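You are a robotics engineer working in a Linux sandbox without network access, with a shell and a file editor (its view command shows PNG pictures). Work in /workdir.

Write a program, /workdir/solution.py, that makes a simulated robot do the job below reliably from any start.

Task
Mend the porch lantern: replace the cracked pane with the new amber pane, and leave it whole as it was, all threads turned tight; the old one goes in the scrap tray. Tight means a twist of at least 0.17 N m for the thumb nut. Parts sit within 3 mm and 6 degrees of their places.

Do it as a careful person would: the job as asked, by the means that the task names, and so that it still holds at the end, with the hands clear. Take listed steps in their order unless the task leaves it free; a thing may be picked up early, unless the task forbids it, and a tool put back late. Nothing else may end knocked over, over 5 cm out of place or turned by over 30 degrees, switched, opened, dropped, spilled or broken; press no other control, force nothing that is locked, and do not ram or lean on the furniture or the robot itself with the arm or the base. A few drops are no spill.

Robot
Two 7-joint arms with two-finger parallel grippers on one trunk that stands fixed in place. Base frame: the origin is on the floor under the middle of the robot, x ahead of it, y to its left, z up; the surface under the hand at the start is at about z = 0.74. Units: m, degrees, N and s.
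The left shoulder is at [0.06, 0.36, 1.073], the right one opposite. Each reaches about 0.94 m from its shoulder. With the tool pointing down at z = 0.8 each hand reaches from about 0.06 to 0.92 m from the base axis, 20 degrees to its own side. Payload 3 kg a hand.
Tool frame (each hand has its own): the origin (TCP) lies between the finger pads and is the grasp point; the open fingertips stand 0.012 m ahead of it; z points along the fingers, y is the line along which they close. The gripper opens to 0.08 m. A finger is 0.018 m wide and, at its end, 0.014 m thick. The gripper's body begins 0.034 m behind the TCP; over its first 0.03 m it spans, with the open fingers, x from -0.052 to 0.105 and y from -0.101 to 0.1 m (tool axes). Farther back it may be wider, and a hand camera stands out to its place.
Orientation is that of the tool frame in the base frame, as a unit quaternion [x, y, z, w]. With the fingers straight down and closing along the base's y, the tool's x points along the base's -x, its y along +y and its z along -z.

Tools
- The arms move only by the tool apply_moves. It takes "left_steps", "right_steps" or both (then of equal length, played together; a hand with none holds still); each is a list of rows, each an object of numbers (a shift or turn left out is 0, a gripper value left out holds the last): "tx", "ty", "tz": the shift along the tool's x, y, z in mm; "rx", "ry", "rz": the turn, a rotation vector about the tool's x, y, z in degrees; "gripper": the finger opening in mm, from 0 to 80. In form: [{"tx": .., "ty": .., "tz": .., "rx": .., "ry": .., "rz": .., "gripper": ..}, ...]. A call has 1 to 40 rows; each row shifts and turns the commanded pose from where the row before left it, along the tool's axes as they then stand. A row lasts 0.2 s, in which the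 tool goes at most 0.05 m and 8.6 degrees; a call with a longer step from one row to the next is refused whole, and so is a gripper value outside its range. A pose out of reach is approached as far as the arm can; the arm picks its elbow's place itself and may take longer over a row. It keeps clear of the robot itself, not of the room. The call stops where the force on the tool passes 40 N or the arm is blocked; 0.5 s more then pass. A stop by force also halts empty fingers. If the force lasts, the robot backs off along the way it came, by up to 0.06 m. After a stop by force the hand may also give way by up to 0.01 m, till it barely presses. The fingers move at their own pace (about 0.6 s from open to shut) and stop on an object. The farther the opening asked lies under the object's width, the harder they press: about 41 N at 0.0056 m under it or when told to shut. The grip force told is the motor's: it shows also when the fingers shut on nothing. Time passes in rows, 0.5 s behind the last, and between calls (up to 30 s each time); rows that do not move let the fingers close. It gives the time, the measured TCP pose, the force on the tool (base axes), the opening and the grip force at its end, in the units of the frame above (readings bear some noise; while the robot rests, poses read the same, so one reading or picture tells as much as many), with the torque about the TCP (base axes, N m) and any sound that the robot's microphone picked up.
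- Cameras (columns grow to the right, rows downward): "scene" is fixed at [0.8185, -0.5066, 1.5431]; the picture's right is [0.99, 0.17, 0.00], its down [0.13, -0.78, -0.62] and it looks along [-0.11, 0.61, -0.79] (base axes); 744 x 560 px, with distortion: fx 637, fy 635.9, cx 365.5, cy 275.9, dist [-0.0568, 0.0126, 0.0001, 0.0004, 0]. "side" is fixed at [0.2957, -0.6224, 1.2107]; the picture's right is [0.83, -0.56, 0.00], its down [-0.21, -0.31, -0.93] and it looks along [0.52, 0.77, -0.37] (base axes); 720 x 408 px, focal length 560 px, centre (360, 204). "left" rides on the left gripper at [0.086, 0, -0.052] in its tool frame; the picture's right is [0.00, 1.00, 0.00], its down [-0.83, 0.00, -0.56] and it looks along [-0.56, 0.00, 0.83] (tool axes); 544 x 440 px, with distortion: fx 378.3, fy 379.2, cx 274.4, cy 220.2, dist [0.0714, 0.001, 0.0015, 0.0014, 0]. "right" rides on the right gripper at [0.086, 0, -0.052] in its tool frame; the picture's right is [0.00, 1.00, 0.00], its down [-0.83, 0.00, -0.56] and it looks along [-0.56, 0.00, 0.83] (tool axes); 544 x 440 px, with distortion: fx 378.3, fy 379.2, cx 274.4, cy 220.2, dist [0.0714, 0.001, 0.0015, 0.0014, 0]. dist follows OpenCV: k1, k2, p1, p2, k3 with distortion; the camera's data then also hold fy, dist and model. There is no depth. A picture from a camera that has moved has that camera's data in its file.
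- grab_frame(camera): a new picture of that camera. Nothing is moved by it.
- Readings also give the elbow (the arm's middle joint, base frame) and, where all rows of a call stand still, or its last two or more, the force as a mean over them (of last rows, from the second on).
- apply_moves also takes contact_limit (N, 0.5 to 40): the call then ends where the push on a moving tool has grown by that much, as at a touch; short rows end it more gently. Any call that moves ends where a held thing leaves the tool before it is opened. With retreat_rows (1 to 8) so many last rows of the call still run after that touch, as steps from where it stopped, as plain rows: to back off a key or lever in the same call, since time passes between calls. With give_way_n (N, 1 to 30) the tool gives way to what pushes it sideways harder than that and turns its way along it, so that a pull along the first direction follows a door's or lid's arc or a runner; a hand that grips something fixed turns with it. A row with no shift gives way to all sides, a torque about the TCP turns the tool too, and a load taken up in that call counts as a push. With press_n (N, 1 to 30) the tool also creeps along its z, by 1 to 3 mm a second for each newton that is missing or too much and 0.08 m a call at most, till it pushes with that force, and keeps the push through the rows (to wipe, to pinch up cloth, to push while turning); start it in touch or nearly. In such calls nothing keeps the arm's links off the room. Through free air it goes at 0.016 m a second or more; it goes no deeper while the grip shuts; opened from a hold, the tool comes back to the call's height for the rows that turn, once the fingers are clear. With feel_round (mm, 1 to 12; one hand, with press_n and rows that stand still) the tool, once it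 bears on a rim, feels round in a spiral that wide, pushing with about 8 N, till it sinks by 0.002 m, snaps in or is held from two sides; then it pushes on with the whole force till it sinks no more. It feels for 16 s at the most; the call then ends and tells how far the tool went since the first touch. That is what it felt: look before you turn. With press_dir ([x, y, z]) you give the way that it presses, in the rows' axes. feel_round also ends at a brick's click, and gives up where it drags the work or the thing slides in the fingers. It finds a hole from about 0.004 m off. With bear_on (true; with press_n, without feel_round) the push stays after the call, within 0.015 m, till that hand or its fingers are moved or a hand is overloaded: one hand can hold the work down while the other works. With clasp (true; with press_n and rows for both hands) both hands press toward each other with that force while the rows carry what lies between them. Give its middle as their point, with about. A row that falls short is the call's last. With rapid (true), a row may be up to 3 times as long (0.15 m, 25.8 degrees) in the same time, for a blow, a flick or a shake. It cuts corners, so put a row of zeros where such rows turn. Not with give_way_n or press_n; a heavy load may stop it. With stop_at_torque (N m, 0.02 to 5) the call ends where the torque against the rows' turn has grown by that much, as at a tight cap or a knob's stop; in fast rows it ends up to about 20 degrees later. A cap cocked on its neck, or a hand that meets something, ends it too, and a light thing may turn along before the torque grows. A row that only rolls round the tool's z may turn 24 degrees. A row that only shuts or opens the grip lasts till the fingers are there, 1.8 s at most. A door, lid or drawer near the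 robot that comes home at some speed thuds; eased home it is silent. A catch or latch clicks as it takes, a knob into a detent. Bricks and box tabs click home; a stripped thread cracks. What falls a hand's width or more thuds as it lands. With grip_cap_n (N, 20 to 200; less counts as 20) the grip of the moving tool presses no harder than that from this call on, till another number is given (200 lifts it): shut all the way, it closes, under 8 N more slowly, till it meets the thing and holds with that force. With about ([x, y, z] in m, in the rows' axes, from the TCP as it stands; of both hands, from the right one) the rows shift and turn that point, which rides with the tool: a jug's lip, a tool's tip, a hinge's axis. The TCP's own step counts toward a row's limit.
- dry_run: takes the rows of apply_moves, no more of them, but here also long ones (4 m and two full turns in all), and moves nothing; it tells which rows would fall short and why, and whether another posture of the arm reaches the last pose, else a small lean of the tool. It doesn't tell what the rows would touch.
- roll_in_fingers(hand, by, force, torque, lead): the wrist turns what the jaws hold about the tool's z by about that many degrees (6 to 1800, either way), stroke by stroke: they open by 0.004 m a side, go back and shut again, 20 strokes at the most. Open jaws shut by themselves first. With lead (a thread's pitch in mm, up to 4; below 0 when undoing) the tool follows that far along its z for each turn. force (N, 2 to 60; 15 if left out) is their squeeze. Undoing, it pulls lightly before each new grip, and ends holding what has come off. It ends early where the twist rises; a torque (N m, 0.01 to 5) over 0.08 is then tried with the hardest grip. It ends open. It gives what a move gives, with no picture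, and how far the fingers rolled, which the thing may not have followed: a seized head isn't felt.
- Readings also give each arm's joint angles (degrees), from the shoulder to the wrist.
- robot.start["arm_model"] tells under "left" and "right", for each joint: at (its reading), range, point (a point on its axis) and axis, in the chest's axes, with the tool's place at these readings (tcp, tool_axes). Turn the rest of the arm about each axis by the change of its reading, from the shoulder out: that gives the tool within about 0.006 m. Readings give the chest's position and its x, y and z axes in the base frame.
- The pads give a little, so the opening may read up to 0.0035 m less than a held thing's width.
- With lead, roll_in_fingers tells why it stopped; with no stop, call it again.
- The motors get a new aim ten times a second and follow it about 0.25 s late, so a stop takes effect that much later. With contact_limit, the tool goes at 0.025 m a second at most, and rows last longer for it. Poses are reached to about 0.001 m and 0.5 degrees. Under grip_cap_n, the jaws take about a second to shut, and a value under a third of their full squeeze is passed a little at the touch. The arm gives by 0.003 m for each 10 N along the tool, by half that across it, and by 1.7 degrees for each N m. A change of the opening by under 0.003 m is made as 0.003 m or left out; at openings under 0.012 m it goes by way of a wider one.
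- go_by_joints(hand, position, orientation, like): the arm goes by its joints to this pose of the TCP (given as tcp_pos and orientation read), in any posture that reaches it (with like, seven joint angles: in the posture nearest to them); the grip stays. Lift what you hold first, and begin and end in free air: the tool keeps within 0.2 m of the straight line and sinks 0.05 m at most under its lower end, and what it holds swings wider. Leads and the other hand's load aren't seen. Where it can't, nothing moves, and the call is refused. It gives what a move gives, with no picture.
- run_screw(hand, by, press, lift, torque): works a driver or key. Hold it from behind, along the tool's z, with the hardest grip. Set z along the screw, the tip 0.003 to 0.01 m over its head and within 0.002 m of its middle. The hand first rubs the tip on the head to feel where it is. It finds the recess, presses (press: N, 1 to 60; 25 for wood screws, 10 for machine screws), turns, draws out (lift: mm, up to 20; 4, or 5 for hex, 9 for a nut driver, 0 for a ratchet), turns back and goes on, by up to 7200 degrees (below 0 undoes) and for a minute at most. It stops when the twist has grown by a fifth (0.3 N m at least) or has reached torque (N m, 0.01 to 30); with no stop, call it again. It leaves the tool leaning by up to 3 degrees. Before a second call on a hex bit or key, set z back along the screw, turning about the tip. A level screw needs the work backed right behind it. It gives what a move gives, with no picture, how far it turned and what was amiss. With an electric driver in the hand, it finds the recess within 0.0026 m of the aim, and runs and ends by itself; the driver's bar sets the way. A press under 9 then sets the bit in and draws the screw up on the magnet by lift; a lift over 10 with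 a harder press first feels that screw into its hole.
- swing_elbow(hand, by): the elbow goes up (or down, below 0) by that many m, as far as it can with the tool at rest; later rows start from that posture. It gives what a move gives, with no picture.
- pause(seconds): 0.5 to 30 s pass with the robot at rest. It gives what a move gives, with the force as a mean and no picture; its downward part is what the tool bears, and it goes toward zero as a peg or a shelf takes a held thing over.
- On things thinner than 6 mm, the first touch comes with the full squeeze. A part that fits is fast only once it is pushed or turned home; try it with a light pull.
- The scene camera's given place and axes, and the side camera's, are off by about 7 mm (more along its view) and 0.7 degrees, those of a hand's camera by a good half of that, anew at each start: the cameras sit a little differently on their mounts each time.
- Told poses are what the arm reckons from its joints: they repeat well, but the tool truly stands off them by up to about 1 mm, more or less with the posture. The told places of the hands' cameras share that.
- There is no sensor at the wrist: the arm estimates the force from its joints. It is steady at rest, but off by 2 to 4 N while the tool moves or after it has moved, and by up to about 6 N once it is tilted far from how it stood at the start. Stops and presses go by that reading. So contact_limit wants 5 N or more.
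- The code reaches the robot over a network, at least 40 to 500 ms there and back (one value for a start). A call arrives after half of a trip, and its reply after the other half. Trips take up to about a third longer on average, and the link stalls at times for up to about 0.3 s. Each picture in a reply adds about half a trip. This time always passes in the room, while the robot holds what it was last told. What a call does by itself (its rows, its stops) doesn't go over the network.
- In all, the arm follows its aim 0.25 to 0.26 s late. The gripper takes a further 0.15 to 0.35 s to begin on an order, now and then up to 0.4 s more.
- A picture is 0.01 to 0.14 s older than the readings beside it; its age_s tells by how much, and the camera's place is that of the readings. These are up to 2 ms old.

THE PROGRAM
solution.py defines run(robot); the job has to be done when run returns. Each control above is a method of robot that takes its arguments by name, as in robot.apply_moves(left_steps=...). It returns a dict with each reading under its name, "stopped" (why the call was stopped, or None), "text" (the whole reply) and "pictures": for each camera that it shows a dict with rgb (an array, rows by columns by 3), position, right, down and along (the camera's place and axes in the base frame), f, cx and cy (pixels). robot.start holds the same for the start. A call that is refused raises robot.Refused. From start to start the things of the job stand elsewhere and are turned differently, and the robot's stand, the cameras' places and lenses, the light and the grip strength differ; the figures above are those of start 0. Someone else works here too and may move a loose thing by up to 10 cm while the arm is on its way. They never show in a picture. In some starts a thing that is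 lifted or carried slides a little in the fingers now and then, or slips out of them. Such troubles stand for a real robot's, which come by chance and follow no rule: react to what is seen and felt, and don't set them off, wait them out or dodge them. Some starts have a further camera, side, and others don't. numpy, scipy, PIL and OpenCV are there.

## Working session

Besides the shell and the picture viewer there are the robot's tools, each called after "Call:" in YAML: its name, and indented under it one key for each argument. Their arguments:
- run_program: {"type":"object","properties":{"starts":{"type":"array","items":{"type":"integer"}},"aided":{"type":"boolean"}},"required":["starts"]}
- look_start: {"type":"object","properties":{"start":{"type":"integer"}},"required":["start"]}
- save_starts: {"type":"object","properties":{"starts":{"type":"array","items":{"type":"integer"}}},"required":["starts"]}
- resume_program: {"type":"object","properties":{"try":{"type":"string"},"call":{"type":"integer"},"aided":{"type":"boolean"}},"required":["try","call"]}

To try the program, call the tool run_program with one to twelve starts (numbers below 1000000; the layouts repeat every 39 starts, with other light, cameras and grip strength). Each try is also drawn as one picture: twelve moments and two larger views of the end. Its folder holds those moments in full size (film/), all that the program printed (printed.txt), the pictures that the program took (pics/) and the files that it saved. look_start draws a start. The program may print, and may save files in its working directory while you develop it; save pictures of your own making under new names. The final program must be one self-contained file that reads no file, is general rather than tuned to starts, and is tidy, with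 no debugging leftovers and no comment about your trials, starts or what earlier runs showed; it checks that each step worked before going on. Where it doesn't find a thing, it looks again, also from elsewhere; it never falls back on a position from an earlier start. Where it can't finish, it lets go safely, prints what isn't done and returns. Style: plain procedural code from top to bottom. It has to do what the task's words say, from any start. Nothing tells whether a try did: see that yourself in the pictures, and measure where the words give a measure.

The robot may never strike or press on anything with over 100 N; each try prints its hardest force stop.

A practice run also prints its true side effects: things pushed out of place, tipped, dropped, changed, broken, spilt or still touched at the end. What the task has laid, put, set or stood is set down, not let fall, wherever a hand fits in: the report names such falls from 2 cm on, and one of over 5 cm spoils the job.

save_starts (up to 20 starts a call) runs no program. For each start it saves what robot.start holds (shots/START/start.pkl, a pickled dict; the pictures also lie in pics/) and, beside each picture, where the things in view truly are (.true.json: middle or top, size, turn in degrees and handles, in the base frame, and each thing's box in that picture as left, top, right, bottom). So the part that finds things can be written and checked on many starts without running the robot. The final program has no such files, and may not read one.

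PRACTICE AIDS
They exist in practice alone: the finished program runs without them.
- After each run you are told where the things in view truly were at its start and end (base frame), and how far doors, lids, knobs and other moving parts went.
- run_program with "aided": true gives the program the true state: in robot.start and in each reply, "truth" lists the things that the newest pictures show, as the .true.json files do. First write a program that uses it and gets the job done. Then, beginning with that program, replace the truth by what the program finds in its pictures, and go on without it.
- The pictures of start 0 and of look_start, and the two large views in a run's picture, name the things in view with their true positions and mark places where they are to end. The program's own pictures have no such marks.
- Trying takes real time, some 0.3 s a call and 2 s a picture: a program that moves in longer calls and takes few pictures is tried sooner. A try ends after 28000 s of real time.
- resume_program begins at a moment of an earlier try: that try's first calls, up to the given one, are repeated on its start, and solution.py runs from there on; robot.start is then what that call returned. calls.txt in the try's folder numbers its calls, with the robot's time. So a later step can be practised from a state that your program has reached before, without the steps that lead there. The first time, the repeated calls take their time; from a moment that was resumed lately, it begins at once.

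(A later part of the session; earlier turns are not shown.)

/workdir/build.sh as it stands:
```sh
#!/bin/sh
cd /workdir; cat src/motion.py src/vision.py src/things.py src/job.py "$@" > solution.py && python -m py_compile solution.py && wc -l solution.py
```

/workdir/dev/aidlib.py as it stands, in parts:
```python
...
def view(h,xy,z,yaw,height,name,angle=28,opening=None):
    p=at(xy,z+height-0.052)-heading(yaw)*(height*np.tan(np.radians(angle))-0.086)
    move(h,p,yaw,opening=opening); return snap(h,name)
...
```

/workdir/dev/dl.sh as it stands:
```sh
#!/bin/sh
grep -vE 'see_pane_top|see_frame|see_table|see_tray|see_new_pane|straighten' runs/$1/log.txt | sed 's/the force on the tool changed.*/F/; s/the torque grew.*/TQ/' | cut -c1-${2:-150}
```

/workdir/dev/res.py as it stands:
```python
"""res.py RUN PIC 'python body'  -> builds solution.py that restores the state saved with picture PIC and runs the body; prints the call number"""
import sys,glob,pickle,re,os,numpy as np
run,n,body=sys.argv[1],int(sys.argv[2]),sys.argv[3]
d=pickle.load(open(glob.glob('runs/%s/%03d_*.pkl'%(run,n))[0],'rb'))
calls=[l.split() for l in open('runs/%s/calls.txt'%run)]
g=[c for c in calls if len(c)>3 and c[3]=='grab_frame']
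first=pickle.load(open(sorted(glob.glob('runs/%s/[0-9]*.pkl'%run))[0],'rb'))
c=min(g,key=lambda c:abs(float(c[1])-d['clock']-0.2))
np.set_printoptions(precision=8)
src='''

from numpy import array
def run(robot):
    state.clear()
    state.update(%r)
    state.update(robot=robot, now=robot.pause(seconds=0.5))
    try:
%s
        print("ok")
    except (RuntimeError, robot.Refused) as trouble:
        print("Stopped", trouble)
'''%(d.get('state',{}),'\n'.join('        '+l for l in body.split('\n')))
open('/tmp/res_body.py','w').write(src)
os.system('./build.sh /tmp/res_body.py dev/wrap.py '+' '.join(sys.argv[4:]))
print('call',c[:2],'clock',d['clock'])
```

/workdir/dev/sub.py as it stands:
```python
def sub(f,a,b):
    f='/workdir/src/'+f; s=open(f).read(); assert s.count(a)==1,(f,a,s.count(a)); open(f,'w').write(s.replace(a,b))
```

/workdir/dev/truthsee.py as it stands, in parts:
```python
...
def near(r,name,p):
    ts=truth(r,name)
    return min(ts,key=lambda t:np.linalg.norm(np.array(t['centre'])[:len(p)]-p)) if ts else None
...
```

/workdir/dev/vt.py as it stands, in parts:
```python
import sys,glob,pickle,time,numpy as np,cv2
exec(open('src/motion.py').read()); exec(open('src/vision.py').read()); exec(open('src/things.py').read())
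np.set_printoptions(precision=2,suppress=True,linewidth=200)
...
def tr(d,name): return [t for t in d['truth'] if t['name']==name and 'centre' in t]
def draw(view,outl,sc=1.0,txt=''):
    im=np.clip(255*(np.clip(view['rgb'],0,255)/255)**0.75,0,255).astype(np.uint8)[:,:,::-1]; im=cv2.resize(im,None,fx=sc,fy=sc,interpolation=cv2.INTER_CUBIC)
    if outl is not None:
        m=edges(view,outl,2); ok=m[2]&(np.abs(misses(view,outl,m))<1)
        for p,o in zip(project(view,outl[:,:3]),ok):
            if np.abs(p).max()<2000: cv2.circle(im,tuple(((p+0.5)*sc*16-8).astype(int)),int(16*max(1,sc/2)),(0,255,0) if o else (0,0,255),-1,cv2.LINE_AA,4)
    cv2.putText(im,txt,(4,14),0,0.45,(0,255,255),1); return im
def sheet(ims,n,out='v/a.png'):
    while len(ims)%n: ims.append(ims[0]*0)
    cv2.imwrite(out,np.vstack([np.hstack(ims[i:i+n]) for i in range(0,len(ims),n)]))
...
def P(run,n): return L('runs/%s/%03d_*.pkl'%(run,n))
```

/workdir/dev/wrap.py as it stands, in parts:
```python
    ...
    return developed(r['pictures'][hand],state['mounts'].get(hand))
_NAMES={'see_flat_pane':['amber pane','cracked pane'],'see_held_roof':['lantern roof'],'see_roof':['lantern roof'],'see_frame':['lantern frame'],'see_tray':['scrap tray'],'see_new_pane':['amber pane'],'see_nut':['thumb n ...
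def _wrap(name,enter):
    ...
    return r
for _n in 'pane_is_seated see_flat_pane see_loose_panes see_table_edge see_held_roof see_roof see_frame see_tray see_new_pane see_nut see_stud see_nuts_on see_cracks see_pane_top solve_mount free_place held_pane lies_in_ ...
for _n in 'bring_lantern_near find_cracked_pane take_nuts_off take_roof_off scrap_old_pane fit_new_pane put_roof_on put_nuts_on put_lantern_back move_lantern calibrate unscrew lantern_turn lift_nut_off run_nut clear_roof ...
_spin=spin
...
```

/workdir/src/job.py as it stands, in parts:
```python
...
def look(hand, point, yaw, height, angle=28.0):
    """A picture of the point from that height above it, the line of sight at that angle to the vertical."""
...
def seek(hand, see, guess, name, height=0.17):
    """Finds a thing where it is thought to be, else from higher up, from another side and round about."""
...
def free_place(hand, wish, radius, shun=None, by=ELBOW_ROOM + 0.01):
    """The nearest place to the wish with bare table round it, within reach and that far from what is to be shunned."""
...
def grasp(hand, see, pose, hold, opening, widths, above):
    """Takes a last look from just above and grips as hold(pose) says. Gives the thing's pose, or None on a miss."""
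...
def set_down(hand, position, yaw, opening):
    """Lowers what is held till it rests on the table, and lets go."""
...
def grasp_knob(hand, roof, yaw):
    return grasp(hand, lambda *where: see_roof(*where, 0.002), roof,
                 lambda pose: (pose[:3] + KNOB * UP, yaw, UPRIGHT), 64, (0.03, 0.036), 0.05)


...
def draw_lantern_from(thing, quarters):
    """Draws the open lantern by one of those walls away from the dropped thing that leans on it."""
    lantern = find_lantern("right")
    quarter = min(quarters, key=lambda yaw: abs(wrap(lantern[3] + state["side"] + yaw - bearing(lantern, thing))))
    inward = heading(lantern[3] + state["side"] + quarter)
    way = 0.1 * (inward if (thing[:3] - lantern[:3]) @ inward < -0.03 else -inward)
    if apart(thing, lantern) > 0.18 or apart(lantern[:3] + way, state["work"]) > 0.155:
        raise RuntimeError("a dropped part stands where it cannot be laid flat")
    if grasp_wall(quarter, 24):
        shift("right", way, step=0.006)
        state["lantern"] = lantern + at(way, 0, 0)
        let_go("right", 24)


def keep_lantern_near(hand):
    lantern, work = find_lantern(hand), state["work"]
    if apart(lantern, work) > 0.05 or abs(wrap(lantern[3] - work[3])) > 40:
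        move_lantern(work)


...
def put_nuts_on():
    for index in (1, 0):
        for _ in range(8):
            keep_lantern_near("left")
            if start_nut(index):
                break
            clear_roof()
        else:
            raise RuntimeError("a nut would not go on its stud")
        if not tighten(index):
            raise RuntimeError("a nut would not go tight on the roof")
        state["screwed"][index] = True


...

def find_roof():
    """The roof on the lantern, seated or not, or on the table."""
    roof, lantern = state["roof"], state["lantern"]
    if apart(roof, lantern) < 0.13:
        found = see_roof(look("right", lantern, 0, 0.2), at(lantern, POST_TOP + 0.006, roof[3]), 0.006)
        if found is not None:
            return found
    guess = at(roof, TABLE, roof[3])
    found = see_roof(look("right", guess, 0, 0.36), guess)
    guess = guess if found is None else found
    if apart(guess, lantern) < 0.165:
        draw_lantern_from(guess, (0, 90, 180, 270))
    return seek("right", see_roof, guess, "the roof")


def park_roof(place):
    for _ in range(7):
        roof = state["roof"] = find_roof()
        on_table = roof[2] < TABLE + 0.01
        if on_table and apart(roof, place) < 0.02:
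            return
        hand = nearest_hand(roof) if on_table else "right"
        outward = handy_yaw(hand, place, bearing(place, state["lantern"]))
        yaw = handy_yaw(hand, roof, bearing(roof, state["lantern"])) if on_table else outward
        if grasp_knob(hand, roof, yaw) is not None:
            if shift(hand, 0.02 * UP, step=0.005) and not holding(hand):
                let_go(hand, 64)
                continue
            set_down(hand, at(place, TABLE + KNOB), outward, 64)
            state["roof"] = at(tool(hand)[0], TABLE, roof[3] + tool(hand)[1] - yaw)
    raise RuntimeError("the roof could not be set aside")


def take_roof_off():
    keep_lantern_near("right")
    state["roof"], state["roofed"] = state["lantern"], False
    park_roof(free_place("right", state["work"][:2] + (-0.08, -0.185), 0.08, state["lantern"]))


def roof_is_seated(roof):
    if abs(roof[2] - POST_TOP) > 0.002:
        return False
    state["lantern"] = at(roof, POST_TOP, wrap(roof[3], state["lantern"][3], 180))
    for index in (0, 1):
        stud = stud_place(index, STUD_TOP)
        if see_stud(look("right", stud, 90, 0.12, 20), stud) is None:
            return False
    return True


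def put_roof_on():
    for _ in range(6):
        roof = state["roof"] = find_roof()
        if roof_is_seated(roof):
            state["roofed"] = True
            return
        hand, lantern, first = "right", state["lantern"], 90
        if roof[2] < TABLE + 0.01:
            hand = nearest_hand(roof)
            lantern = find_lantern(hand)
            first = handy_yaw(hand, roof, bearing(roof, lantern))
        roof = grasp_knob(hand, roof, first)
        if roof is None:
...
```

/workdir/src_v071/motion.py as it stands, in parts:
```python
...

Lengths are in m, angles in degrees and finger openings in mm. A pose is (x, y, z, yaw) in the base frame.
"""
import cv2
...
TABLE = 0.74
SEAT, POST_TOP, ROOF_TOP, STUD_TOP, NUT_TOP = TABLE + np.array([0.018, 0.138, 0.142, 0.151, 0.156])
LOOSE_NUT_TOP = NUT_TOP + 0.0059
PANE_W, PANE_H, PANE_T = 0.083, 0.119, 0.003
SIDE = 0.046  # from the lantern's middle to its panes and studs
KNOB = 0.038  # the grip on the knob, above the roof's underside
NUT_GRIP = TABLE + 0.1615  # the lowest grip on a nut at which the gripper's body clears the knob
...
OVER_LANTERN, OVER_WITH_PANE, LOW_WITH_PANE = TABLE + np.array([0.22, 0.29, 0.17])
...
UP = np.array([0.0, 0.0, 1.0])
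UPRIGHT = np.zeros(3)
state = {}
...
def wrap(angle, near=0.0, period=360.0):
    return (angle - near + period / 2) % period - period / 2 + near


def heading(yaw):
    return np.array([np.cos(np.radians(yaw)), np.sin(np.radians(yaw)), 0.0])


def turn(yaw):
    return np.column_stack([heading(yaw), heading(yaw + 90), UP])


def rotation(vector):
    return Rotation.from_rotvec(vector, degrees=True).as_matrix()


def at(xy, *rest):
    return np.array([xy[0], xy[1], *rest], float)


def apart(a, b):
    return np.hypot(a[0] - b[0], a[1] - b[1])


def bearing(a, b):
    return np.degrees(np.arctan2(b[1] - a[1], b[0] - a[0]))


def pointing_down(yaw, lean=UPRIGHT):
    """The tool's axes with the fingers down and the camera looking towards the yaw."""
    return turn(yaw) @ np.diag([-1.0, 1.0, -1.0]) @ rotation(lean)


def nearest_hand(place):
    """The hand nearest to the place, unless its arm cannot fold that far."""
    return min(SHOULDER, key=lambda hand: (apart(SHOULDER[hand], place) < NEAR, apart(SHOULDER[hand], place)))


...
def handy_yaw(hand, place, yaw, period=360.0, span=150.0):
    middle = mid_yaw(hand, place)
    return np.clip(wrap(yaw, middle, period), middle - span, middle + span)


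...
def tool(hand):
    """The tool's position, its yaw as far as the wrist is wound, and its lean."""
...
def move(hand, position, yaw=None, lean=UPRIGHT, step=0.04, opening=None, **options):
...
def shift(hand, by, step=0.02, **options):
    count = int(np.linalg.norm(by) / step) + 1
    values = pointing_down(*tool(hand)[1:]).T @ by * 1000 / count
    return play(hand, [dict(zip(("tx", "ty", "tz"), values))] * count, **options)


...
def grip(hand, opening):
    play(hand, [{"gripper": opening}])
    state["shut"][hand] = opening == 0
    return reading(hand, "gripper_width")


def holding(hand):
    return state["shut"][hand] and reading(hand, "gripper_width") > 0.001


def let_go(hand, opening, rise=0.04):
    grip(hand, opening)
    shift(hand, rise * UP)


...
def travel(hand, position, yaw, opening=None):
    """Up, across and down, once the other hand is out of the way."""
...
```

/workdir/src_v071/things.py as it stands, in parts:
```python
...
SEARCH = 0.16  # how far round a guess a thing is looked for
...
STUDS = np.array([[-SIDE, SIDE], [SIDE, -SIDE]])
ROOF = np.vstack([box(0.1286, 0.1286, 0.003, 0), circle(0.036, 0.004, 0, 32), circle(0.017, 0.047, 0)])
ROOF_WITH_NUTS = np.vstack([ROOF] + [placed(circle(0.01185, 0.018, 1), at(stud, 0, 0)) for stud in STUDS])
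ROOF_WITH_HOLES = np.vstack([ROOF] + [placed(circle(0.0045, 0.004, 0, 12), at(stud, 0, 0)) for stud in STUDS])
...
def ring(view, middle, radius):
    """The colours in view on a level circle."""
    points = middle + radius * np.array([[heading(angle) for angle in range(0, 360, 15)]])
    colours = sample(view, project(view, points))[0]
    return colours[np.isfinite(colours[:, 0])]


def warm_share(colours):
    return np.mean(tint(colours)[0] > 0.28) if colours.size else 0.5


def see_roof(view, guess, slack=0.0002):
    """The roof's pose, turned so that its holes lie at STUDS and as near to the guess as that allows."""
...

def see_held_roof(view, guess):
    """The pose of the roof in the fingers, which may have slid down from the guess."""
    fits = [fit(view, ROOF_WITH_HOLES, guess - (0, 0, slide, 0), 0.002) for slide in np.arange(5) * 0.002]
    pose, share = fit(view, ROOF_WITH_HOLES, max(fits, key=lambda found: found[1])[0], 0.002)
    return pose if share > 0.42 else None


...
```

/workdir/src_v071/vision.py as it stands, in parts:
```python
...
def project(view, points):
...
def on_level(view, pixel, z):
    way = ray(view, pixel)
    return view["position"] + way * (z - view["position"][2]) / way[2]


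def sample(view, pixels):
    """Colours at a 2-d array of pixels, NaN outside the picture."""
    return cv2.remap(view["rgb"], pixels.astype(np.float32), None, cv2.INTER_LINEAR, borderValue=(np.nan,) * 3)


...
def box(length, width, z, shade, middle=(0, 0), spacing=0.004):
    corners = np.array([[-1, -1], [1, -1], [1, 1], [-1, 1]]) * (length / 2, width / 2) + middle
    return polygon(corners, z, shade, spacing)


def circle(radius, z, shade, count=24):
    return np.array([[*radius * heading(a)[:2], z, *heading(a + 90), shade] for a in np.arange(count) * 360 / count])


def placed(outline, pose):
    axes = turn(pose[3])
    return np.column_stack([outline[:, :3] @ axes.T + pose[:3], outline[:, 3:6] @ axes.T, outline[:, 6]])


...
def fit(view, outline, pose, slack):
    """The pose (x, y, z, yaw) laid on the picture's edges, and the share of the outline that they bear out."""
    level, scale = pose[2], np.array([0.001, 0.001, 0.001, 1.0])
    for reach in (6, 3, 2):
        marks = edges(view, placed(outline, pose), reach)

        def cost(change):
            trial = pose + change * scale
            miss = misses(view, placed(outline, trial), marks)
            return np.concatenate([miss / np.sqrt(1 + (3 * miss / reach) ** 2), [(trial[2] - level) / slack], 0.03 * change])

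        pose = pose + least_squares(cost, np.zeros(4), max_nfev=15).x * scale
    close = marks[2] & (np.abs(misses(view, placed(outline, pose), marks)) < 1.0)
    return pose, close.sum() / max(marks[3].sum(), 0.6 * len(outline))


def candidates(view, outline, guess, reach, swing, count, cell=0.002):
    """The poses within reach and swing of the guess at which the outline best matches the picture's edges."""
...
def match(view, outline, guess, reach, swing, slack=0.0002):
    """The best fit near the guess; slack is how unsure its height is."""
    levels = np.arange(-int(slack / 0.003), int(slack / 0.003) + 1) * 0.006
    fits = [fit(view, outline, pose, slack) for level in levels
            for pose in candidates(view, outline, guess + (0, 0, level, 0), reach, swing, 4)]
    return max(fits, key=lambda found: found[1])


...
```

View /workdir/v/a.png

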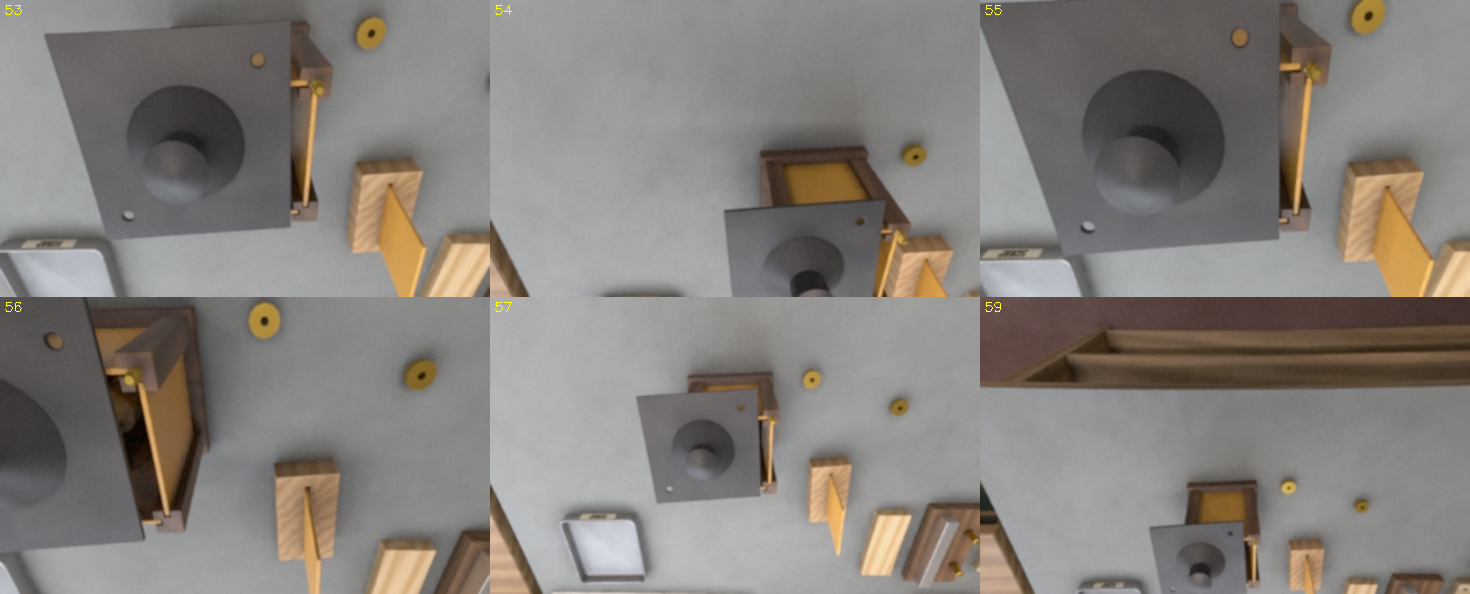

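```bash
cd /workdir && cat /tmp/body.txt; sh dev/dl.sh 071_start117 130 | tail -32; ls runs/071_start117/*.pkl | tail -16 | xargs -n1 basename | tr '\n' ' '; ls runs/070_start103/*.pkl | tail -14 | xargs -n1 basename | tr '\n' ' '; grep -h see_held_roof runs/0[67]*/log.txt | grep -c None;  grep -h see_held_roof runs/0[67]*/log.txt | wc -l
```

```text
rng=np.random.default_rng(1)
place=state["work"][:2]+(-0.08,-0.185)
park_roof(place)
for k,dist in enumerate((0.09,0.12,0.07,0.105,0.055,0.08,0.095,0.13,0.065,0.11)):
    keep_lantern_near("right") if False else None
    lantern=find_lantern("right")
    if apart(lantern,state["work"])>0.03:
        way=at(state["work"][:2]-lantern[:2],0)
        q=min((0,90,180,270),key=lambda y:abs(wrap(lantern[3]+state["side"]+y-bearing(lantern,state["work"]))))
        grasp_wall(q,24); shift("right",way,step=0.006); state["lantern"]=lantern+at(way,0,0); let_go("right",24); lantern=find_lantern("right")
    roof=find_roof(); first=handy_yaw("right",roof,bearing(roof,lantern)); roof=grasp_knob("right",roof,first)
    if roof is None: continue
    yaw=handy_yaw("right",lantern,lantern[3]-roof[3]+first,180)+rng.uniform(-30,30)
    out=heading(bearing(lantern,roof))
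    travel("right",at(lantern[:3]+(dist+0.06)*out,OVER_LANTERN),yaw)
    if holding("right"):
        v=pointing_down(yaw).T@(-0.03*out)*1000
        play("right",[dict(tx=v[0],ty=v[1],gripper=64),dict(tx=v[0],ty=v[1]),dict(tx=v[0]/2,ty=v[1]/2),{},{}])
    state["roof"]=at(tool("right")[0],POST_TOP,roof[3]); let_go("right",64); look("right",at(lantern[:3]+0.08*out,TABLE),0,0.36)
    log("DROP",k,dist,[(round(apart(t["centre"],lantern),3),t["centre"][2],t["tilt"]) for t in _D["truth"] if t["name"]=="lantern roof"])
    park_roof(place)
   see_flat_pane #87 [0.5417 -0.1547 0.7401 -78.0] q1.00 T:pane d[-0.3, 1.3] z0.741 y-168 t90
   > slide_pane t1023 [0.5417 -0.1547 0.7401] [0.4786 -0.3356] 105.1 -22.03 70
    ! t1036 r [0.5420 -0.1546 0.7554] y105 w0.0699 F
   see_flat_pane #88 [0.4784 -0.3356 0.7401 79.7] q1.00 T:pane d[-0.6, 1.4] z0.741 y170 t90
   > scoop_pane t1048 [0.4784 -0.3356 0.7401 79.7]
   scoop_pane #88 [0.0000 0.0000 0.0970]
  pick_up_pane #88 [0.0000 0.0000 0.0970]
 fetch_pane #88 [0.0000 0.0000 0.0970]
 held_pane #89 [-0.0020 0.0002 0.0970]
 > lower_into_slots t1079 right [-0.0020 0.0002 0.0970]
 lower_into_slots #91 True
  see_cracks #93 0
 pane_is_seated #93 True
> put_roof_on t1132
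 see_roof #94 [0.4008 -0.1614 0.7400 -186.8] q0.83 T:roof d[-1.2, 1.6] z0.767 y83 t0
 see_roof #95 [0.4009 -0.1616 0.7401 -186.9] q0.85 T:roof d[-1.1, 1.4] z0.767 y83 t0
 see_roof #97 [0.4012 -0.1614 0.7402 -187.0] q0.90 T:roof d[-0.8, 1.6] z0.767 y83 t0
 grasp ok t1166 [0.4011 -0.1622 0.7783] w0.0329
INJECTED roof t1171 [0.4660 -0.0276 0.9603]
 see_roof #98 None q0.42
 see_roof #99 None q0.63
 > draw_lantern_from t1183 [0.4660 -0.0276 0.7400 -178.0] (0,90,180,270)
  grasp ok t1200 [0.4910 0.0713 0.8591] w0.0025
 see_roof #102 None q0.47
 see_roof #103 None q0.50
 see_roof #104 None q0.50
 see_roof #105 None q0.38
 see_roof #106 None q0.54
 see_roof #107 None q0.42
 see_roof #108 None q0.55
 see_roof #109 None q0.51
> withdraw t1236
094_find_roof.pkl 095_find_roof.pkl 096_find_lantern.pkl 097_grasp_knob.pkl 098_find_roof.pkl 099_find_roof.pkl 100_find_lantern.pkl 101_grasp_wall.pkl 102_find_roof.pkl 103_find_roof.pkl 104_find_roof.pkl 105_find_roof.pkl 106_find_roof.pkl 107_find_roof.pkl 108_find_roof.pkl 109_find_roof.pkl 065_grasp_knob.pkl 066_run.pkl 067_find_roof.pkl 068_find_roof.pkl 069_find_lantern.pkl 070_grasp_wall.pkl 071_find_roof.pkl 072_find_roof.pkl 073_find_roof.pkl 074_find_roof.pkl 075_find_roof.pkl 076_find_roof.pkl 077_find_roof.pkl 078_find_roof.pkl 0
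53
```

```bash
cd /workdir && python3 -c "
exec(open('dev/vt.py').read())
ims=[]
for r,ns in (('071_start117',(98,99,102,103)),('070_start103',(66,68,71,72))):
  for n in ns:
    v,d,h=P(r,n); t=tr(d,'lantern roof'); ims.append(draw(v,None,0.7,str(n)+(' %s %s %s'%(t[0]['centre'],t[0]['yaw'],t[0]['tilt']) if t else '')))
sheet(ims,4)
"
```

```text
(no output)
```

View /workdir/v/a.png

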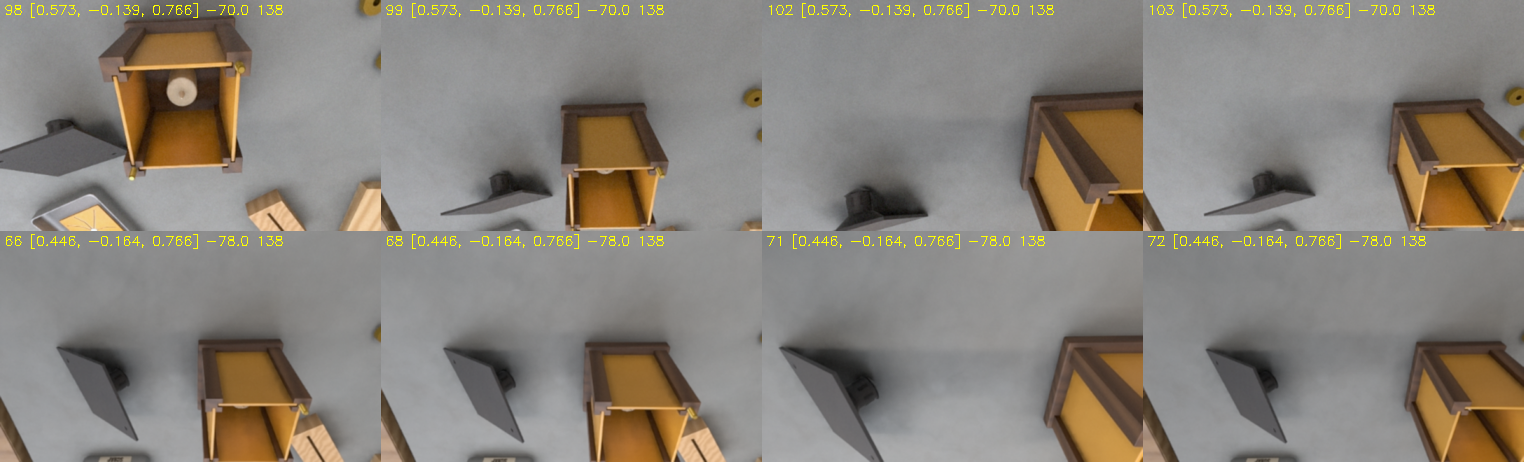

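```bash
cd /workdir && python3 - <<'E'
exec(open('dev/sub.py').read())
sub('vision.py','''def placed(outline, pose):
    axes = turn(pose[3])
''','''def placed(outline, pose):
    """The outline at that pose, which may go on with a tilt about its own x and y."""
    axes = turn(pose[3]) @ rotation([*pose[4:], 0]) if len(pose) > 4 else turn(pose[3])
''')
sub('vision.py','''    """The pose (x, y, z, yaw) laid on the picture's edges, and the share of the outline that they bear out."""
    level, scale = pose[2], np.array([0.001, 0.001, 0.001, 1.0])
''','''    """The pose laid on the picture's edges, and the share of the outline that they bear out."""
    level, scale = pose[2], np.append([0.001] * 3, np.ones(len(pose) - 3))
''')
sub('vision.py','least_squares(cost, np.zeros(4), max_nfev=15)','least_squares(cost, np.zeros(len(pose)), max_nfev=15)')
sub('things.py','''ROOF = np.vstack([box(0.1286, 0.1286, 0.003, 0), circle(0.036, 0.004, 0, 32), circle(0.017, 0.047, 0)])
''','''PLATE = box(ROOF_W, ROOF_W, 0.003, 0)
ROOF = np.vstack([PLATE, circle(0.036, 0.004, 0, 32), circle(0.017, 0.047, 0)])
UPTURNED = np.array([0, 0, 0.0465, 0, 137.7, 0])  # the roof on its knob and one edge, the high edge towards the yaw
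''')
sub('motion.py','''PANE_W, PANE_H, PANE_T = 0.083, 0.119, 0.003
''','''PANE_W, PANE_H, PANE_T = 0.083, 0.119, 0.003
ROOF_W = 0.1286
''')
sub('things.py','''def see_held_roof(view, guess):''','''def see_askew_roof(view, guess):
    """The pose and tilt of a roof that lies with its knob up, whether level or not."""
    tilts = [(0, 0)] + [angle * heading(way)[:2] for angle in (9, 20) for way in range(0, 360, 60)]
    starts = [np.append(pose, tilt) for pose in candidates(view, ROOF, guess[:4], SEARCH, 45, 3) for tilt in tilts]
    pose = max((fit(view, ROOF, start, 0.02) for start in starts), key=lambda found: found[1])[0]
    pose, share = fit(view, ROOF, pose, 0.02)
    return pose if share > 0.7 and warm_share(ring(view, pose[:3] + 0.004 * UP, 0.044)) < 0.4 else None


def see_upturned_roof(view, guess):
    """The pose and tilt of a roof that lies upside down on the table."""
    pose, share = match(view, placed(PLATE, UPTURNED).round(3), at(guess, TABLE, 0), SEARCH, 180)
    pose = np.append(pose, (0, 0)) + UPTURNED
    face = sample(view, project(view, placed(box(0.1, 0.06, 0, 0), pose)[None, :, :3]))
    plain = np.std(face.mean(axis=2)) < 0.1 * np.mean(face) and warm_share(face) < 0.1
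    facing = (placed(PLATE, pose)[0, :3] - view["position"]) @ (turn(pose[3]) @ rotation([*pose[4:], 0]))[:, 2]
    state["dbg"] = share, np.std(face.mean(axis=2)) / np.mean(face), np.mean(face) / np.median(view["rgb"]), facing
    return pose if share > 0.8 and plain else None


def see_held_roof(view, guess):''')
E
cat > /tmp/t1.py <<'E'
exec(open('dev/vt.py').read())
ims=[]
for r,n,z in (('074_start119',53,1),('074_start119',55,1),('074_start119',57,1),('074_start119',51,1),('074_start119',52,1)):
    v,d,h=P(r,n); t=time.time()
    p=see_askew_roof(v,at(d['state']['lantern'],POST_TOP+0.006,180))
    print(r,n,None if p is None else p*[1000,1000,1000,1,1,1],None if p is None else fit(v,ROOF,p,0.02)[1],'%.1fs'%(time.time()-t))
for r,ns in (('071_start117',(98,99,102,103,104,105,106,107,108,109)),('070_start103',(66,68,71,72,73,74,75,76,77,78))):
  for n in ns:
    v,d,h=P(r,n); T=tr(d,'lantern roof'); t=time.time()
    g=at(on_level(v,(274,170),TABLE),TABLE,0)
    p=see_upturned_roof(v,g)
    print(r,n,None if p is None else p*[1000,1000,1000,1,1,1],np.array(state['dbg']),T[0]['centre'] if T else '',np.round(apart(g,T[0]['centre']),2) if T else '','%.1fs'%(time.time()-t))
E
python3 /tmp/t1.py
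```

```text
074_start119 53 [529.46 -83.45 882.86 183.47   1.93   7.37] 0.8641304347826086 2.4s
074_start119 55 [529.43 -83.18 883.15 183.46   1.95   7.35] 0.8791946308724832 2.2s
074_start119 57 [529.39 -83.73 882.11 183.42   1.71   7.21] 0.9619565217391305 2.0s
074_start119 51 [542.   -50.82 878.17 181.99  -0.11   0.27] 0.9184782608695652 2.2s
074_start119 52 [542.34 -50.98 878.08 181.91  -0.08   0.03] 0.9151515151515152 2.1s
071_start117 98 None [0.51 0.62 0.5  0.31] [0.573, -0.139, 0.766] 0.18 3.9s
071_start117 99 None [0.8  0.48 0.45 0.45] [0.573, -0.139, 0.766] 0.17 3.4s
071_start117 102 None [0.51 0.61 0.55 0.  ] [0.573, -0.139, 0.766] 0.17 3.5s
071_start117 103 None [0.98 0.13 0.76 0.06] [0.573, -0.139, 0.766] 0.17 3.3s
071_start117 104 [ 592.97 -130.47  786.49  -70.17  137.7     0.  ] [1.   0.03 0.62 0.08] [0.573, -0.139, 0.766] 0.16 3.5s
071_start117 105 None [0.4  0.37 0.66 0.14] [0.573, -0.139, 0.766] 0.32 3.5s
071_start117 106 None [0.71 0.66 0.68 0.44] [0.573, -0.139, 0.766] 0.34 3.7s
071_start117 107 None [0.7  0.18 0.88 0.02] [0.573, -0.139, 0.766] 0.14 3.4s
071_start117 108 None [0.74 0.04 0.51 0.14] [0.573, -0.139, 0.766] 0.12 3.5s
071_start117 109 None [0.54 0.64 0.48 0.34] [0.573, -0.139, 0.766] 0.16 3.5s
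070_start103 66 None [0.59 0.04 0.6  0.12] [0.446, -0.164, 0.766] 0.13 3.5s
070_start103 68 [ 450.41 -184.33  786.48 -168.41  137.7     0.  ] [0.93 0.05 0.58 0.12] [0.446, -0.164, 0.766] 0.12 3.5s
070_start103 71 None [0.69 0.08 0.68 0.06] [0.446, -0.164, 0.766] 0.12 3.5s
070_start103 72 [ 450.02 -184.39  786.48 -168.4   137.7     0.  ] [0.91 0.05 0.56 0.12] [0.446, -0.164, 0.766] 0.12 3.7s
070_start103 73 [ 450.93 -182.15  786.61 -168.45  137.7     0.  ] [1.   0.04 0.55 0.24] [0.446, -0.164, 0.766] 0.11 3.7s
070_start103 74 None [0.41 0.35 0.77 0.14] [0.446, -0.164, 0.766] 0.25 4.0s
070_start103 75 None [0.65  nan  nan 0.46] [0.446, -0.164, 0.766] 0.32 3.7s
070_start103 76 [ 452.66 -181.71  786.6  -168.59  137.7     0.  ] [1.   0.05 0.56 0.25] [0.446, -0.164, 0.766] 0.1 3.6s
070_start103 77 None [0.74 0.05 0.49 0.13] [0.446, -0.164, 0.766] 0.13 3.4s
070_start103 78 None [0.99 0.1  1.07 0.02] [0.446, -0.164, 0.766] 0.13 3.3s
```

```bash
cd /workdir && python3 - <<'E'
exec(open('dev/sub.py').read())
s=open('src/things.py').read()
a=s.index('def see_upturned_roof'); b=s.index('def see_held_roof')
s=s[:a]+'''def see_upturned_roof(view, guess):
    """The pose and tilt of a roof that lies upside down on the table."""
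    outline = placed(PLATE, UPTURNED).round(3)
    for start in candidates(view, outline, at(guess, TABLE, 0), SEARCH, 180, 12):
        pose, share = fit(view, outline, start, 0.0002)
        pose = np.append(pose, (0, 0)) + UPTURNED
        face = sample(view, project(view, placed(box(0.1, 0.06, 0, 0), pose)[None, :, :3]))
        plain = face.mean(axis=2).std() < 0.1 * face.mean() < 0.085 * np.median(view["rgb"]) and warm_share(face) < 0.1
        sight = pose[:3] - view["position"]
        if share > 0.85 and plain and sight @ axes_of(pose)[:, 2] > 0.15 * np.linalg.norm(sight):
            return pose
    return None


def see_loose_roof(view, guess, slack=0.0002):
    """The roof's pose, which goes on with its tilt unless it lies level."""
    roof = see_roof(view, guess[:4], slack)
    if roof is None or np.hypot(*fit(view, ROOF, np.append(roof, (0, 0)), 0.02)[0][4:]) > 3:
        roof = see_askew_roof(view, guess)
    return see_upturned_roof(view, guess) if roof is None and guess[2] < POST_TOP else roof


'''+s[b:]
open('src/things.py','w').write(s)
sub('vision.py','''    """The outline at that pose, which may go on with a tilt about its own x and y."""
    axes = turn(pose[3]) @ rotation([*pose[4:], 0]) if len(pose) > 4 else turn(pose[3])
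''','''    axes = axes_of(pose)
''')
sub('motion.py','''def at(xy, *rest):''','''def axes_of(pose):
    return turn(pose[3]) @ rotation([*pose[4:], 0]) if len(pose) > 4 else turn(pose[3])


def at(xy, *rest):''')
sub('motion.py','''A pose is (x, y, z, yaw) in the base frame.
''','''A pose is (x, y, z, yaw) in the base frame;
that of a tilted thing goes on with a rotation about its own x and y.
''')
sub('job.py','''    return grasp(hand, lambda *where: see_roof(*where, 0.002), roof,
                 lambda pose: (pose[:3] + KNOB * UP, yaw, UPRIGHT), 64, (0.03, 0.036), 0.05)
''','''    see = see_askew_roof if len(roof) > 4 else lambda *where: see_roof(*where, 0.002)
    return grasp(hand, see, roof, lambda pose: (pose[:3] + KNOB * axes_of(pose)[:, 2], yaw, UPRIGHT), 64, (0.03, 0.038), 0.05)
''')
sub('job.py','''    if apart(thing, lantern) > 0.18 or apart(lantern[:3] + way, state["work"]) > 0.155:
''','''    if apart(thing, lantern) > 0.24 or apart(lantern[:3] + way, state["work"]) > 0.155:
''')
sub('job.py','''by one of those walls away from the dropped thing that leans on it."""''','''by one of those walls away from the dropped thing that leans on it or lies too near."""''')
s=open('src/job.py').read()
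a=s.index('def find_roof'); b=s.index('def roof_is_seated')
s=s[:a]+'''def find_roof():
    """The roof on the lantern, seated or not, or on the table."""
    roof, lantern = state["roof"], state["lantern"]
    if apart(roof, lantern) < 0.13:
        found = see_loose_roof(look("right", lantern, 0, 0.2), at(lantern, POST_TOP + 0.006, roof[3]), 0.006)
        if found is not None:
            return found
    guess = at(roof, TABLE, roof[3])
    found = see_loose_roof(look("right", guess, 0, 0.36), guess)
    guess = guess if found is None else at(found, TABLE, found[3])
    if apart(guess, lantern) < 0.165:
        draw_lantern_from(guess, (0, 90, 180, 270))
    return seek("right", see_loose_roof, guess, "the roof")


def turn_roof_over(roof, place):
    """Pinches the high edge of the upturned roof, stands it aslant on the opposite edge and lets it sink with its knob up."""
    if apart(roof, state["lantern"]) < 0.24:
        draw_lantern_from(roof, (0, 90, 180, 270))
        return
    hand, edge = nearest_hand(roof), roof[:3] - ROOF_W / 2 * axes_of(roof)[:, 0]
    yaw = handy_yaw(hand, edge, roof[3] + 90, 180)
    lean = np.array([15 * np.sign(heading(yaw + 90) @ heading(roof[3])), 0, 0])
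    hold = edge + 0.01 * pointing_down(yaw, lean)[:, 2], yaw, lean
    if grasp(hand, lambda view, pose: pose, roof, lambda pose: hold, 50, (0.002, 0.03), 0.07) is None:
        return
    shift(hand, 0.07 * UP, step=0.006)
    yaw = handy_yaw(hand, place, bearing(place, state["lantern"]))
    if holding(hand) and not travel(hand, at(place, LOW_WITH_PANE), yaw):
        move(hand, at(place, TABLE + 0.11), yaw, -3 * lean)
        shift(hand, -0.04 * UP, contact_limit=8)
    state["roof"] = at(tool(hand)[0], TABLE, yaw)
    grip(hand, 40)
    shift(hand, -0.04 * pointing_down(*tool(hand)[1:])[:, 2], step=0.004)


def park_roof(place):
    for _ in range(9):
        roof = state["roof"] = find_roof()
        on_table = roof[2] < TABLE + 0.06
        if on_table and len(roof) == 4 and apart(roof, place) < 0.02:
            return
        if axes_of(roof)[2, 2] < 0:
            turn_roof_over(roof, place)
            continue
        hand = nearest_hand(roof) if on_table else "right"
        outward = handy_yaw(hand, place, bearing(place, state["lantern"]))
        yaw = handy_yaw(hand, roof, bearing(roof, state["lantern"])) if on_table else outward
        if grasp_knob(hand, roof, yaw) is not None:
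            if shift(hand, 0.02 * UP, step=0.005) and not holding(hand):
                let_go(hand, 64)
                continue
            set_down(hand, at(place, TABLE + KNOB), outward, 64)
            state["roof"] = at(tool(hand)[0], TABLE, roof[3] + tool(hand)[1] - yaw)
    raise RuntimeError("the roof could not be set aside")


def roof_place():
    return free_place("right", state["work"][:2] + (-0.08, -0.185), 0.08, state["lantern"])


def take_roof_off():
    keep_lantern_near("right")
    state["roof"], state["roofed"] = state["lantern"], False
    park_roof(roof_place())


'''+s[b:]
open('src/job.py','w').write(s)
sub('job.py','''    for _ in range(6):
        roof = state["roof"] = find_roof()
        if roof_is_seated(roof):
''','''    for _ in range(8):
        roof = state["roof"] = find_roof()
        if len(roof) > 4:
            park_roof(roof_place())
            continue
        if roof_is_seated(roof):
''')
E
python3 - <<'E'
import os; os.chdir('/workdir')
exec(open('dev/vt.py').read())
for lean in (15,):
  for yaw in (0,):
    print(pointing_down(yaw,np.array([lean,0,0]))[:,2], heading(yaw+90))
p=np.array([0,0,0,0,0,137.7]); print(-axes_of(p)[:,0], axes_of(p)[:,2])
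for r,ns in (('071_start117',(98,99,102,103,104,105,106,107,108,109)),('070_start103',(66,68,71,72,73,74,75,76,77,78))):
  for n in ns:
    v,d,h=P(r,n); T=tr(d,'lantern roof'); t=time.time()
    g=at(on_level(v,(274,170),TABLE),TABLE,0)
    p=see_loose_roof(v,g)
    print(r,n,None if p is None else p*[1000,1000,1000,1,1,1][:len(p)],'%.1fs'%(time.time()-t))
E
```

```text
[-0.   -0.26 -0.97] [0. 1. 0.]
[ 0.74 -0.    0.67] [ 0.67  0.   -0.74]
071_start117 98 None 7.3s
071_start117 99 None 6.0s
071_start117 102 None 7.0s
071_start117 103 None 6.4s
071_start117 104 [ 592.97 -130.47  786.49  -70.17  137.7     0.  ] 7.2s
071_start117 105 None 9.2s
071_start117 106 None 6.0s
071_start117 107 None 6.2s
071_start117 108 None 6.1s
071_start117 109 None 6.1s
070_start103 66 None 6.0s
070_start103 68 [ 450.41 -184.33  786.48 -168.41  137.7     0.  ] 5.9s
070_start103 71 None 6.2s
070_start103 72 [ 450.02 -184.39  786.48 -168.4   137.7     0.  ] 6.6s
070_start103 73 [ 450.93 -182.15  786.61 -168.45  137.7     0.  ] 5.7s
070_start103 74 None 5.9s
070_start103 75 None 6.2s
070_start103 76 [ 452.66 -181.71  786.6  -168.59  137.7     0.  ] 5.7s
070_start103 77 None 6.2s
070_start103 78 None 6.1s
```

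```bash
cd /workdir && sed -i "s/pane_is_seated see_flat_pane/see_askew_roof see_upturned_roof pane_is_seated see_flat_pane/; s/draw_lantern_from fetch_pane/draw_lantern_from turn_roof_over fetch_pane/; s/^_NAMES={/_NAMES={'see_askew_roof':['lantern roof'],'see_upturned_roof':['lantern roof'],/" dev/wrap.py && python3 dev/res.py 071_start117 98 'put_roof_on()'
```

```text
1711 solution.py
call ['503', '1177.2'] clock 1176.7
```

Call:
resume_program:
  try: "071_start117"
  call: 503
  aided: true

```text
start 117: the program ran to its end; ended at 1290 s after 35 calls; force stops 0; side effects: lantern frame was pushed out of place; picture: runs/075_start117/film.png
truly, at the start (base frame, m): amber pane middle [0.752, 0.181, 0.807], turned 36.0 degrees; amber pane middle [0.728, -0.001, 0.817], turned 0.0 degrees; amber pane middle [0.728, 0.091, 0.817], turned -180.0 degrees; lantern roof middle [0.728, 0.045, 0.905], turned -90.0 degrees; thumb nut middle [0.682, 0.091, 0.889], turned -90.0 degrees; thumb nut middle [0.774, -0.001, 0.889], turned -90.0 degrees; cracked pane middle [0.682, 0.045, 0.817], turned -90.0 degrees; scrap tray top [0.768, -0.101, 0.744], turned 95.0 degrees; stop peg middle [0.708, 0.468, 0.767], turned -90.0 degrees; aluminum fence middle [0.748, 0.417, 0.766], turned 0.0 degrees; pine blank middle [0.748, 0.333, 0.749], turned 0.0 degrees; star knob middle [0.62, 0.545, 0.752], turned 90.0 degrees; scrap tray middle [0.768, -0.101, 0.752], turned 95.0 degrees; peg holder middle [0.748, 0.44, 0.75], turned -90.0 degrees; pane stand middle [0.75, 0.184, 0.755], turned 36.0 degrees
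truly, at the end (base frame, m): amber pane middle [0.536, 0.127, 0.817], turned -88.0 degrees; amber pane middle [0.489, 0.172, 0.817], turned -178.0 degrees; amber pane middle [0.444, 0.124, 0.817], turned -88.0 degrees; amber pane middle [0.492, 0.08, 0.817], turned 2.0 degrees; lantern roof middle [0.573, -0.139, 0.766], turned -70.0 degrees; thumb nut middle [0.482, 0.266, 0.747], turned 180.0 degrees; thumb nut middle [0.423, 0.225, 0.747], turned -158.0 degrees; cracked pane middle [0.788, -0.136, 0.745], turned 117.0 degrees; scrap tray top [0.772, -0.142, 0.744], turned 117.0 degrees; lantern frame middle [0.49, 0.125, 0.815], turned 92.0 degrees; star knob middle [0.62, 0.545, 0.752], turned 90.0 degrees
Stopped the roof is not to be seen
clock 1288.8 pics 13 cpu 67
```

```bash
cd /workdir && sh dev/dl.sh 075_start117 130 | grep -v "None"; python3 -c "
exec(open('dev/vt.py').read())
ims=[]
for n in (6,7,8,9,12,13):
    v,d,h=P('075_start117',n); ims.append(draw(v,placed(PLATE,np.array([.593,-.1305,.7865,-70.2,0,137.7])),0.8,str(n)))
sheet(ims,3)
"
```

```text
> put_roof_on t1179
 > draw_lantern_from t1187 [0.4660 -0.0276 0.7400 -178.0] (0,90,180,270)
  grasp ok t1207 [0.4903 0.0719 0.8594] w0.0025
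 see_upturned_roof #7 [0.5928 -0.1304 0.7865 -70.2 137.7 0.0000] T:roof d[19.8, 8.6] z0.766 y-70 t138
```

View /workdir/v/a.png

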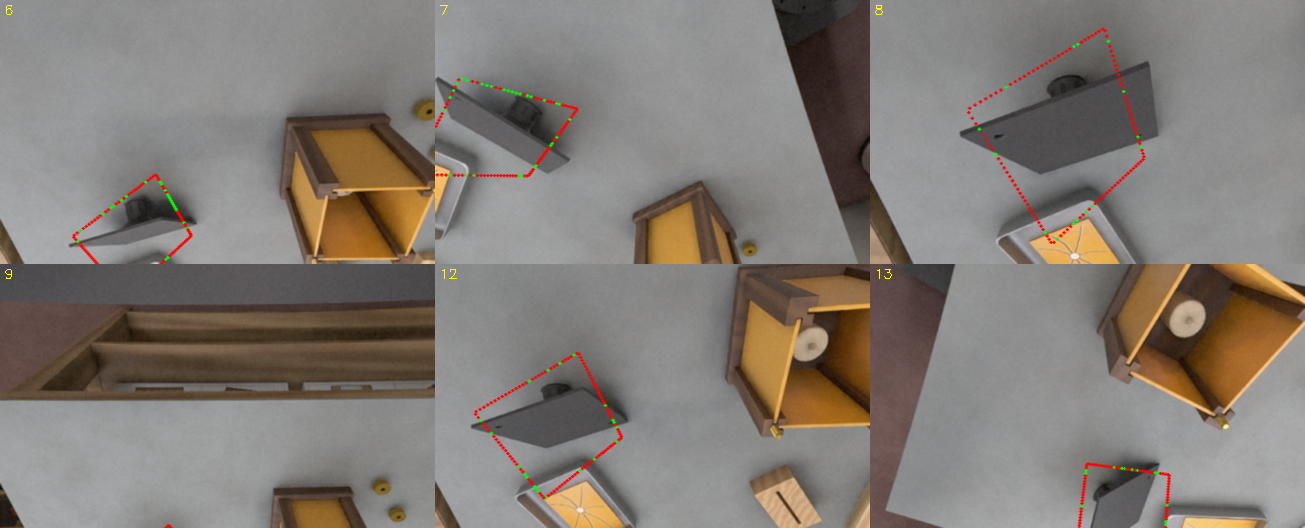

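```bash
cd /workdir && sed -i 's/UPTURNED = np.array(\[0, 0, 0.0465, 0, 137.7, 0\])/UPTURNED = np.array([0, 0, 0.0465, 0, 0, 137.7])/' src/things.py && cat > /tmp/t2.py <<'E'
exec(open('dev/vt.py').read())
ims=[]
for zz in (0.0,0.002,0.003):
  PL=box(ROOF_W,ROOF_W,zz,0)
  O=placed(PL,UPTURNED).round(3)
  for r,n,T in [('075_start117',n,(.593,-.1305,TABLE,-160.2)) for n in (6,7,8,12,13)]+[('070_start103',n,(.451,-.183,TABLE,-258.5)) for n in (66,68,71,73,76,77)]:
    v,d,h=P(r,n); T=np.array(T)
    p,s=fit(v,O,T,0.0002)
    c=candidates(v,O,T+(0.03,0.02,0,0),SEARCH,180,12) if zz==0.002 else []
    k=[i for i,q in enumerate(c) if apart(q,T)<0.01 and abs(wrap(q[3]-T[3]))<6]
    pose=np.append(p,(0,0))+UPTURNED
    face = sample(v, project(v, placed(box(0.1, 0.06, 0, 0), pose)[None, :, :3]))
    sight = pose[:3] - v["position"]
    print(zz,r,n,(p-T)*[1000,1000,1000,1],'%.2f'%s,k,'std %.2f dark %.2f facing %.2f'%(face.mean(axis=2).std()/face.mean(),face.mean()/np.median(v['rgb']),sight @ axes_of(pose)[:, 2]/np.linalg.norm(sight)))
    if zz==0.002 and n in (7,8,12,66,71,77): ims.append(draw(v,placed(O,p),0.9,str(n)))
sheet(ims,3)
E
python3 /tmp/t2.py
```

```text
0.0 075_start117 6 [-4.34  0.28 -0.01 -0.27] 0.97 [] std 0.03 dark 0.70 facing 0.13
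0.0 075_start117 7 [-4.48 -1.51  0.    0.03] 0.75 [] std 0.02 dark 0.62 facing 0.20
0.0 075_start117 8 [-2.74 -0.48 -0.11 -0.04] 0.63 [] std 0.02 dark 0.47 facing 0.38
0.0 075_start117 12 [-3.41  0.2  -0.04 -0.16] 0.74 [] std 0.04 dark 0.51 facing 0.35
0.0 075_start117 13 [-4.54 -1.21  0.    0.11] 0.85 [] std nan dark nan facing 0.35
0.0 070_start103 66 [-2.7   1.64 -0.03  0.44] 0.75 [] std 0.04 dark 0.59 facing 0.27
0.0 070_start103 68 [-2.67  1.26 -0.03  0.34] 0.74 [] std 0.04 dark 0.58 facing 0.28
0.0 070_start103 71 [-2.79  1.49 -0.02  0.44] 0.76 [] std 0.04 dark 0.68 facing 0.18
0.0 070_start103 73 [-1.21  2.55 -0.09  0.28] 0.99 [] std 0.06 dark 0.55 facing 0.69
0.0 070_start103 76 [-0.16  2.73 -0.    0.19] 1.00 [] std 0.08 dark 0.56 facing 0.63
0.0 070_start103 77 [-2.08  2.22 -0.06  0.24] 0.73 [] std 0.03 dark 0.49 facing 0.37
0.002 075_start117 6 [-1.55 -0.05 -0.01 -0.1 ] 0.98 [3, 4] std 0.17 dark 0.77 facing 0.13
0.002 075_start117 7 [-1.18 -0.34 -0.04 -0.03] 0.98 [0, 1] std 0.15 dark 0.68 facing 0.19
0.002 075_start117 8 [-1.3   0.17 -0.03  0.03] 0.99 [0, 1, 4] std 0.03 dark 0.46 facing 0.37
0.002 075_start117 12 [-1.52 -0.25 -0.05  0.08] 0.97 [1, 3, 4] std 0.04 dark 0.51 facing 0.35
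0.002 075_start117 13 [-1.99 -0.39 -0.02 -0.21] 1.00 [] std nan dark nan facing 0.34
0.002 070_start103 66 [-1.17 -0.04 -0.03  0.2 ] 0.97 [3, 4] std 0.04 dark 0.61 facing 0.26
0.002 070_start103 68 [-1.08 -0.3  -0.04  0.11] 0.97 [1, 3] std 0.04 dark 0.59 facing 0.28
0.002 070_start103 71 [-1.29 -0.52 -0.03  0.33] 0.98 [3, 4] std 0.12 dark 0.73 facing 0.17
0.002 070_start103 73 [-0.49  0.53 -0.06  0.28] 0.86 [0, 1, 2, 9] std 0.07 dark 0.55 facing 0.69
0.002 070_start103 76 [ 1.25  2.25  0.05 -0.25] 0.84 [0, 2] std 0.08 dark 0.56 facing 0.63
0.002 070_start103 77 [-1.47  0.64 -0.02  0.02] 0.99 [0, 5] std 0.04 dark 0.49 facing 0.37
0.003 075_start117 6 [-0.32 -0.43 -0.01 -0.03] 0.98 [] std 0.21 dark 0.80 facing 0.13
0.003 075_start117 7 [-0.16  0.05 -0.02 -0.01] 0.99 [] std 0.23 dark 0.71 facing 0.19
0.003 075_start117 8 [-0.33  0.53  0.08  0.06] 0.76 [] std 0.02 dark 0.47 facing 0.37
0.003 075_start117 12 [-0.44 -0.05 -0.02  0.08] 0.96 [] std 0.04 dark 0.52 facing 0.35
0.003 075_start117 13 [-1.2  -1.93  0.    0.13] 0.82 [] std nan dark nan facing 0.34
0.003 070_start103 66 [-0.66 -1.03 -0.01  0.18] 0.83 [] std 0.11 dark 0.63 facing 0.26
0.003 070_start103 68 [ 0.1  -0.28 -0.01 -0.1 ] 0.87 [] std 0.04 dark 0.59 facing 0.28
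0.003 070_start103 71 [-0.56 -1.46 -0.01  0.2 ] 0.78 [] std 0.19 dark 0.77 facing 0.17
0.003 070_start103 73 [-0.07  0.85  0.11  0.05] 1.00 [] std 0.06 dark 0.55 facing 0.69
0.003 070_start103 76 [ 1.66  1.3   0.1  -0.09] 1.00 [] std 0.08 dark 0.56 facing 0.62
0.003 070_start103 77 [-1.14 -0.43  0.04  0.03] 0.74 [] std 0.04 dark 0.49 facing 0.37
```

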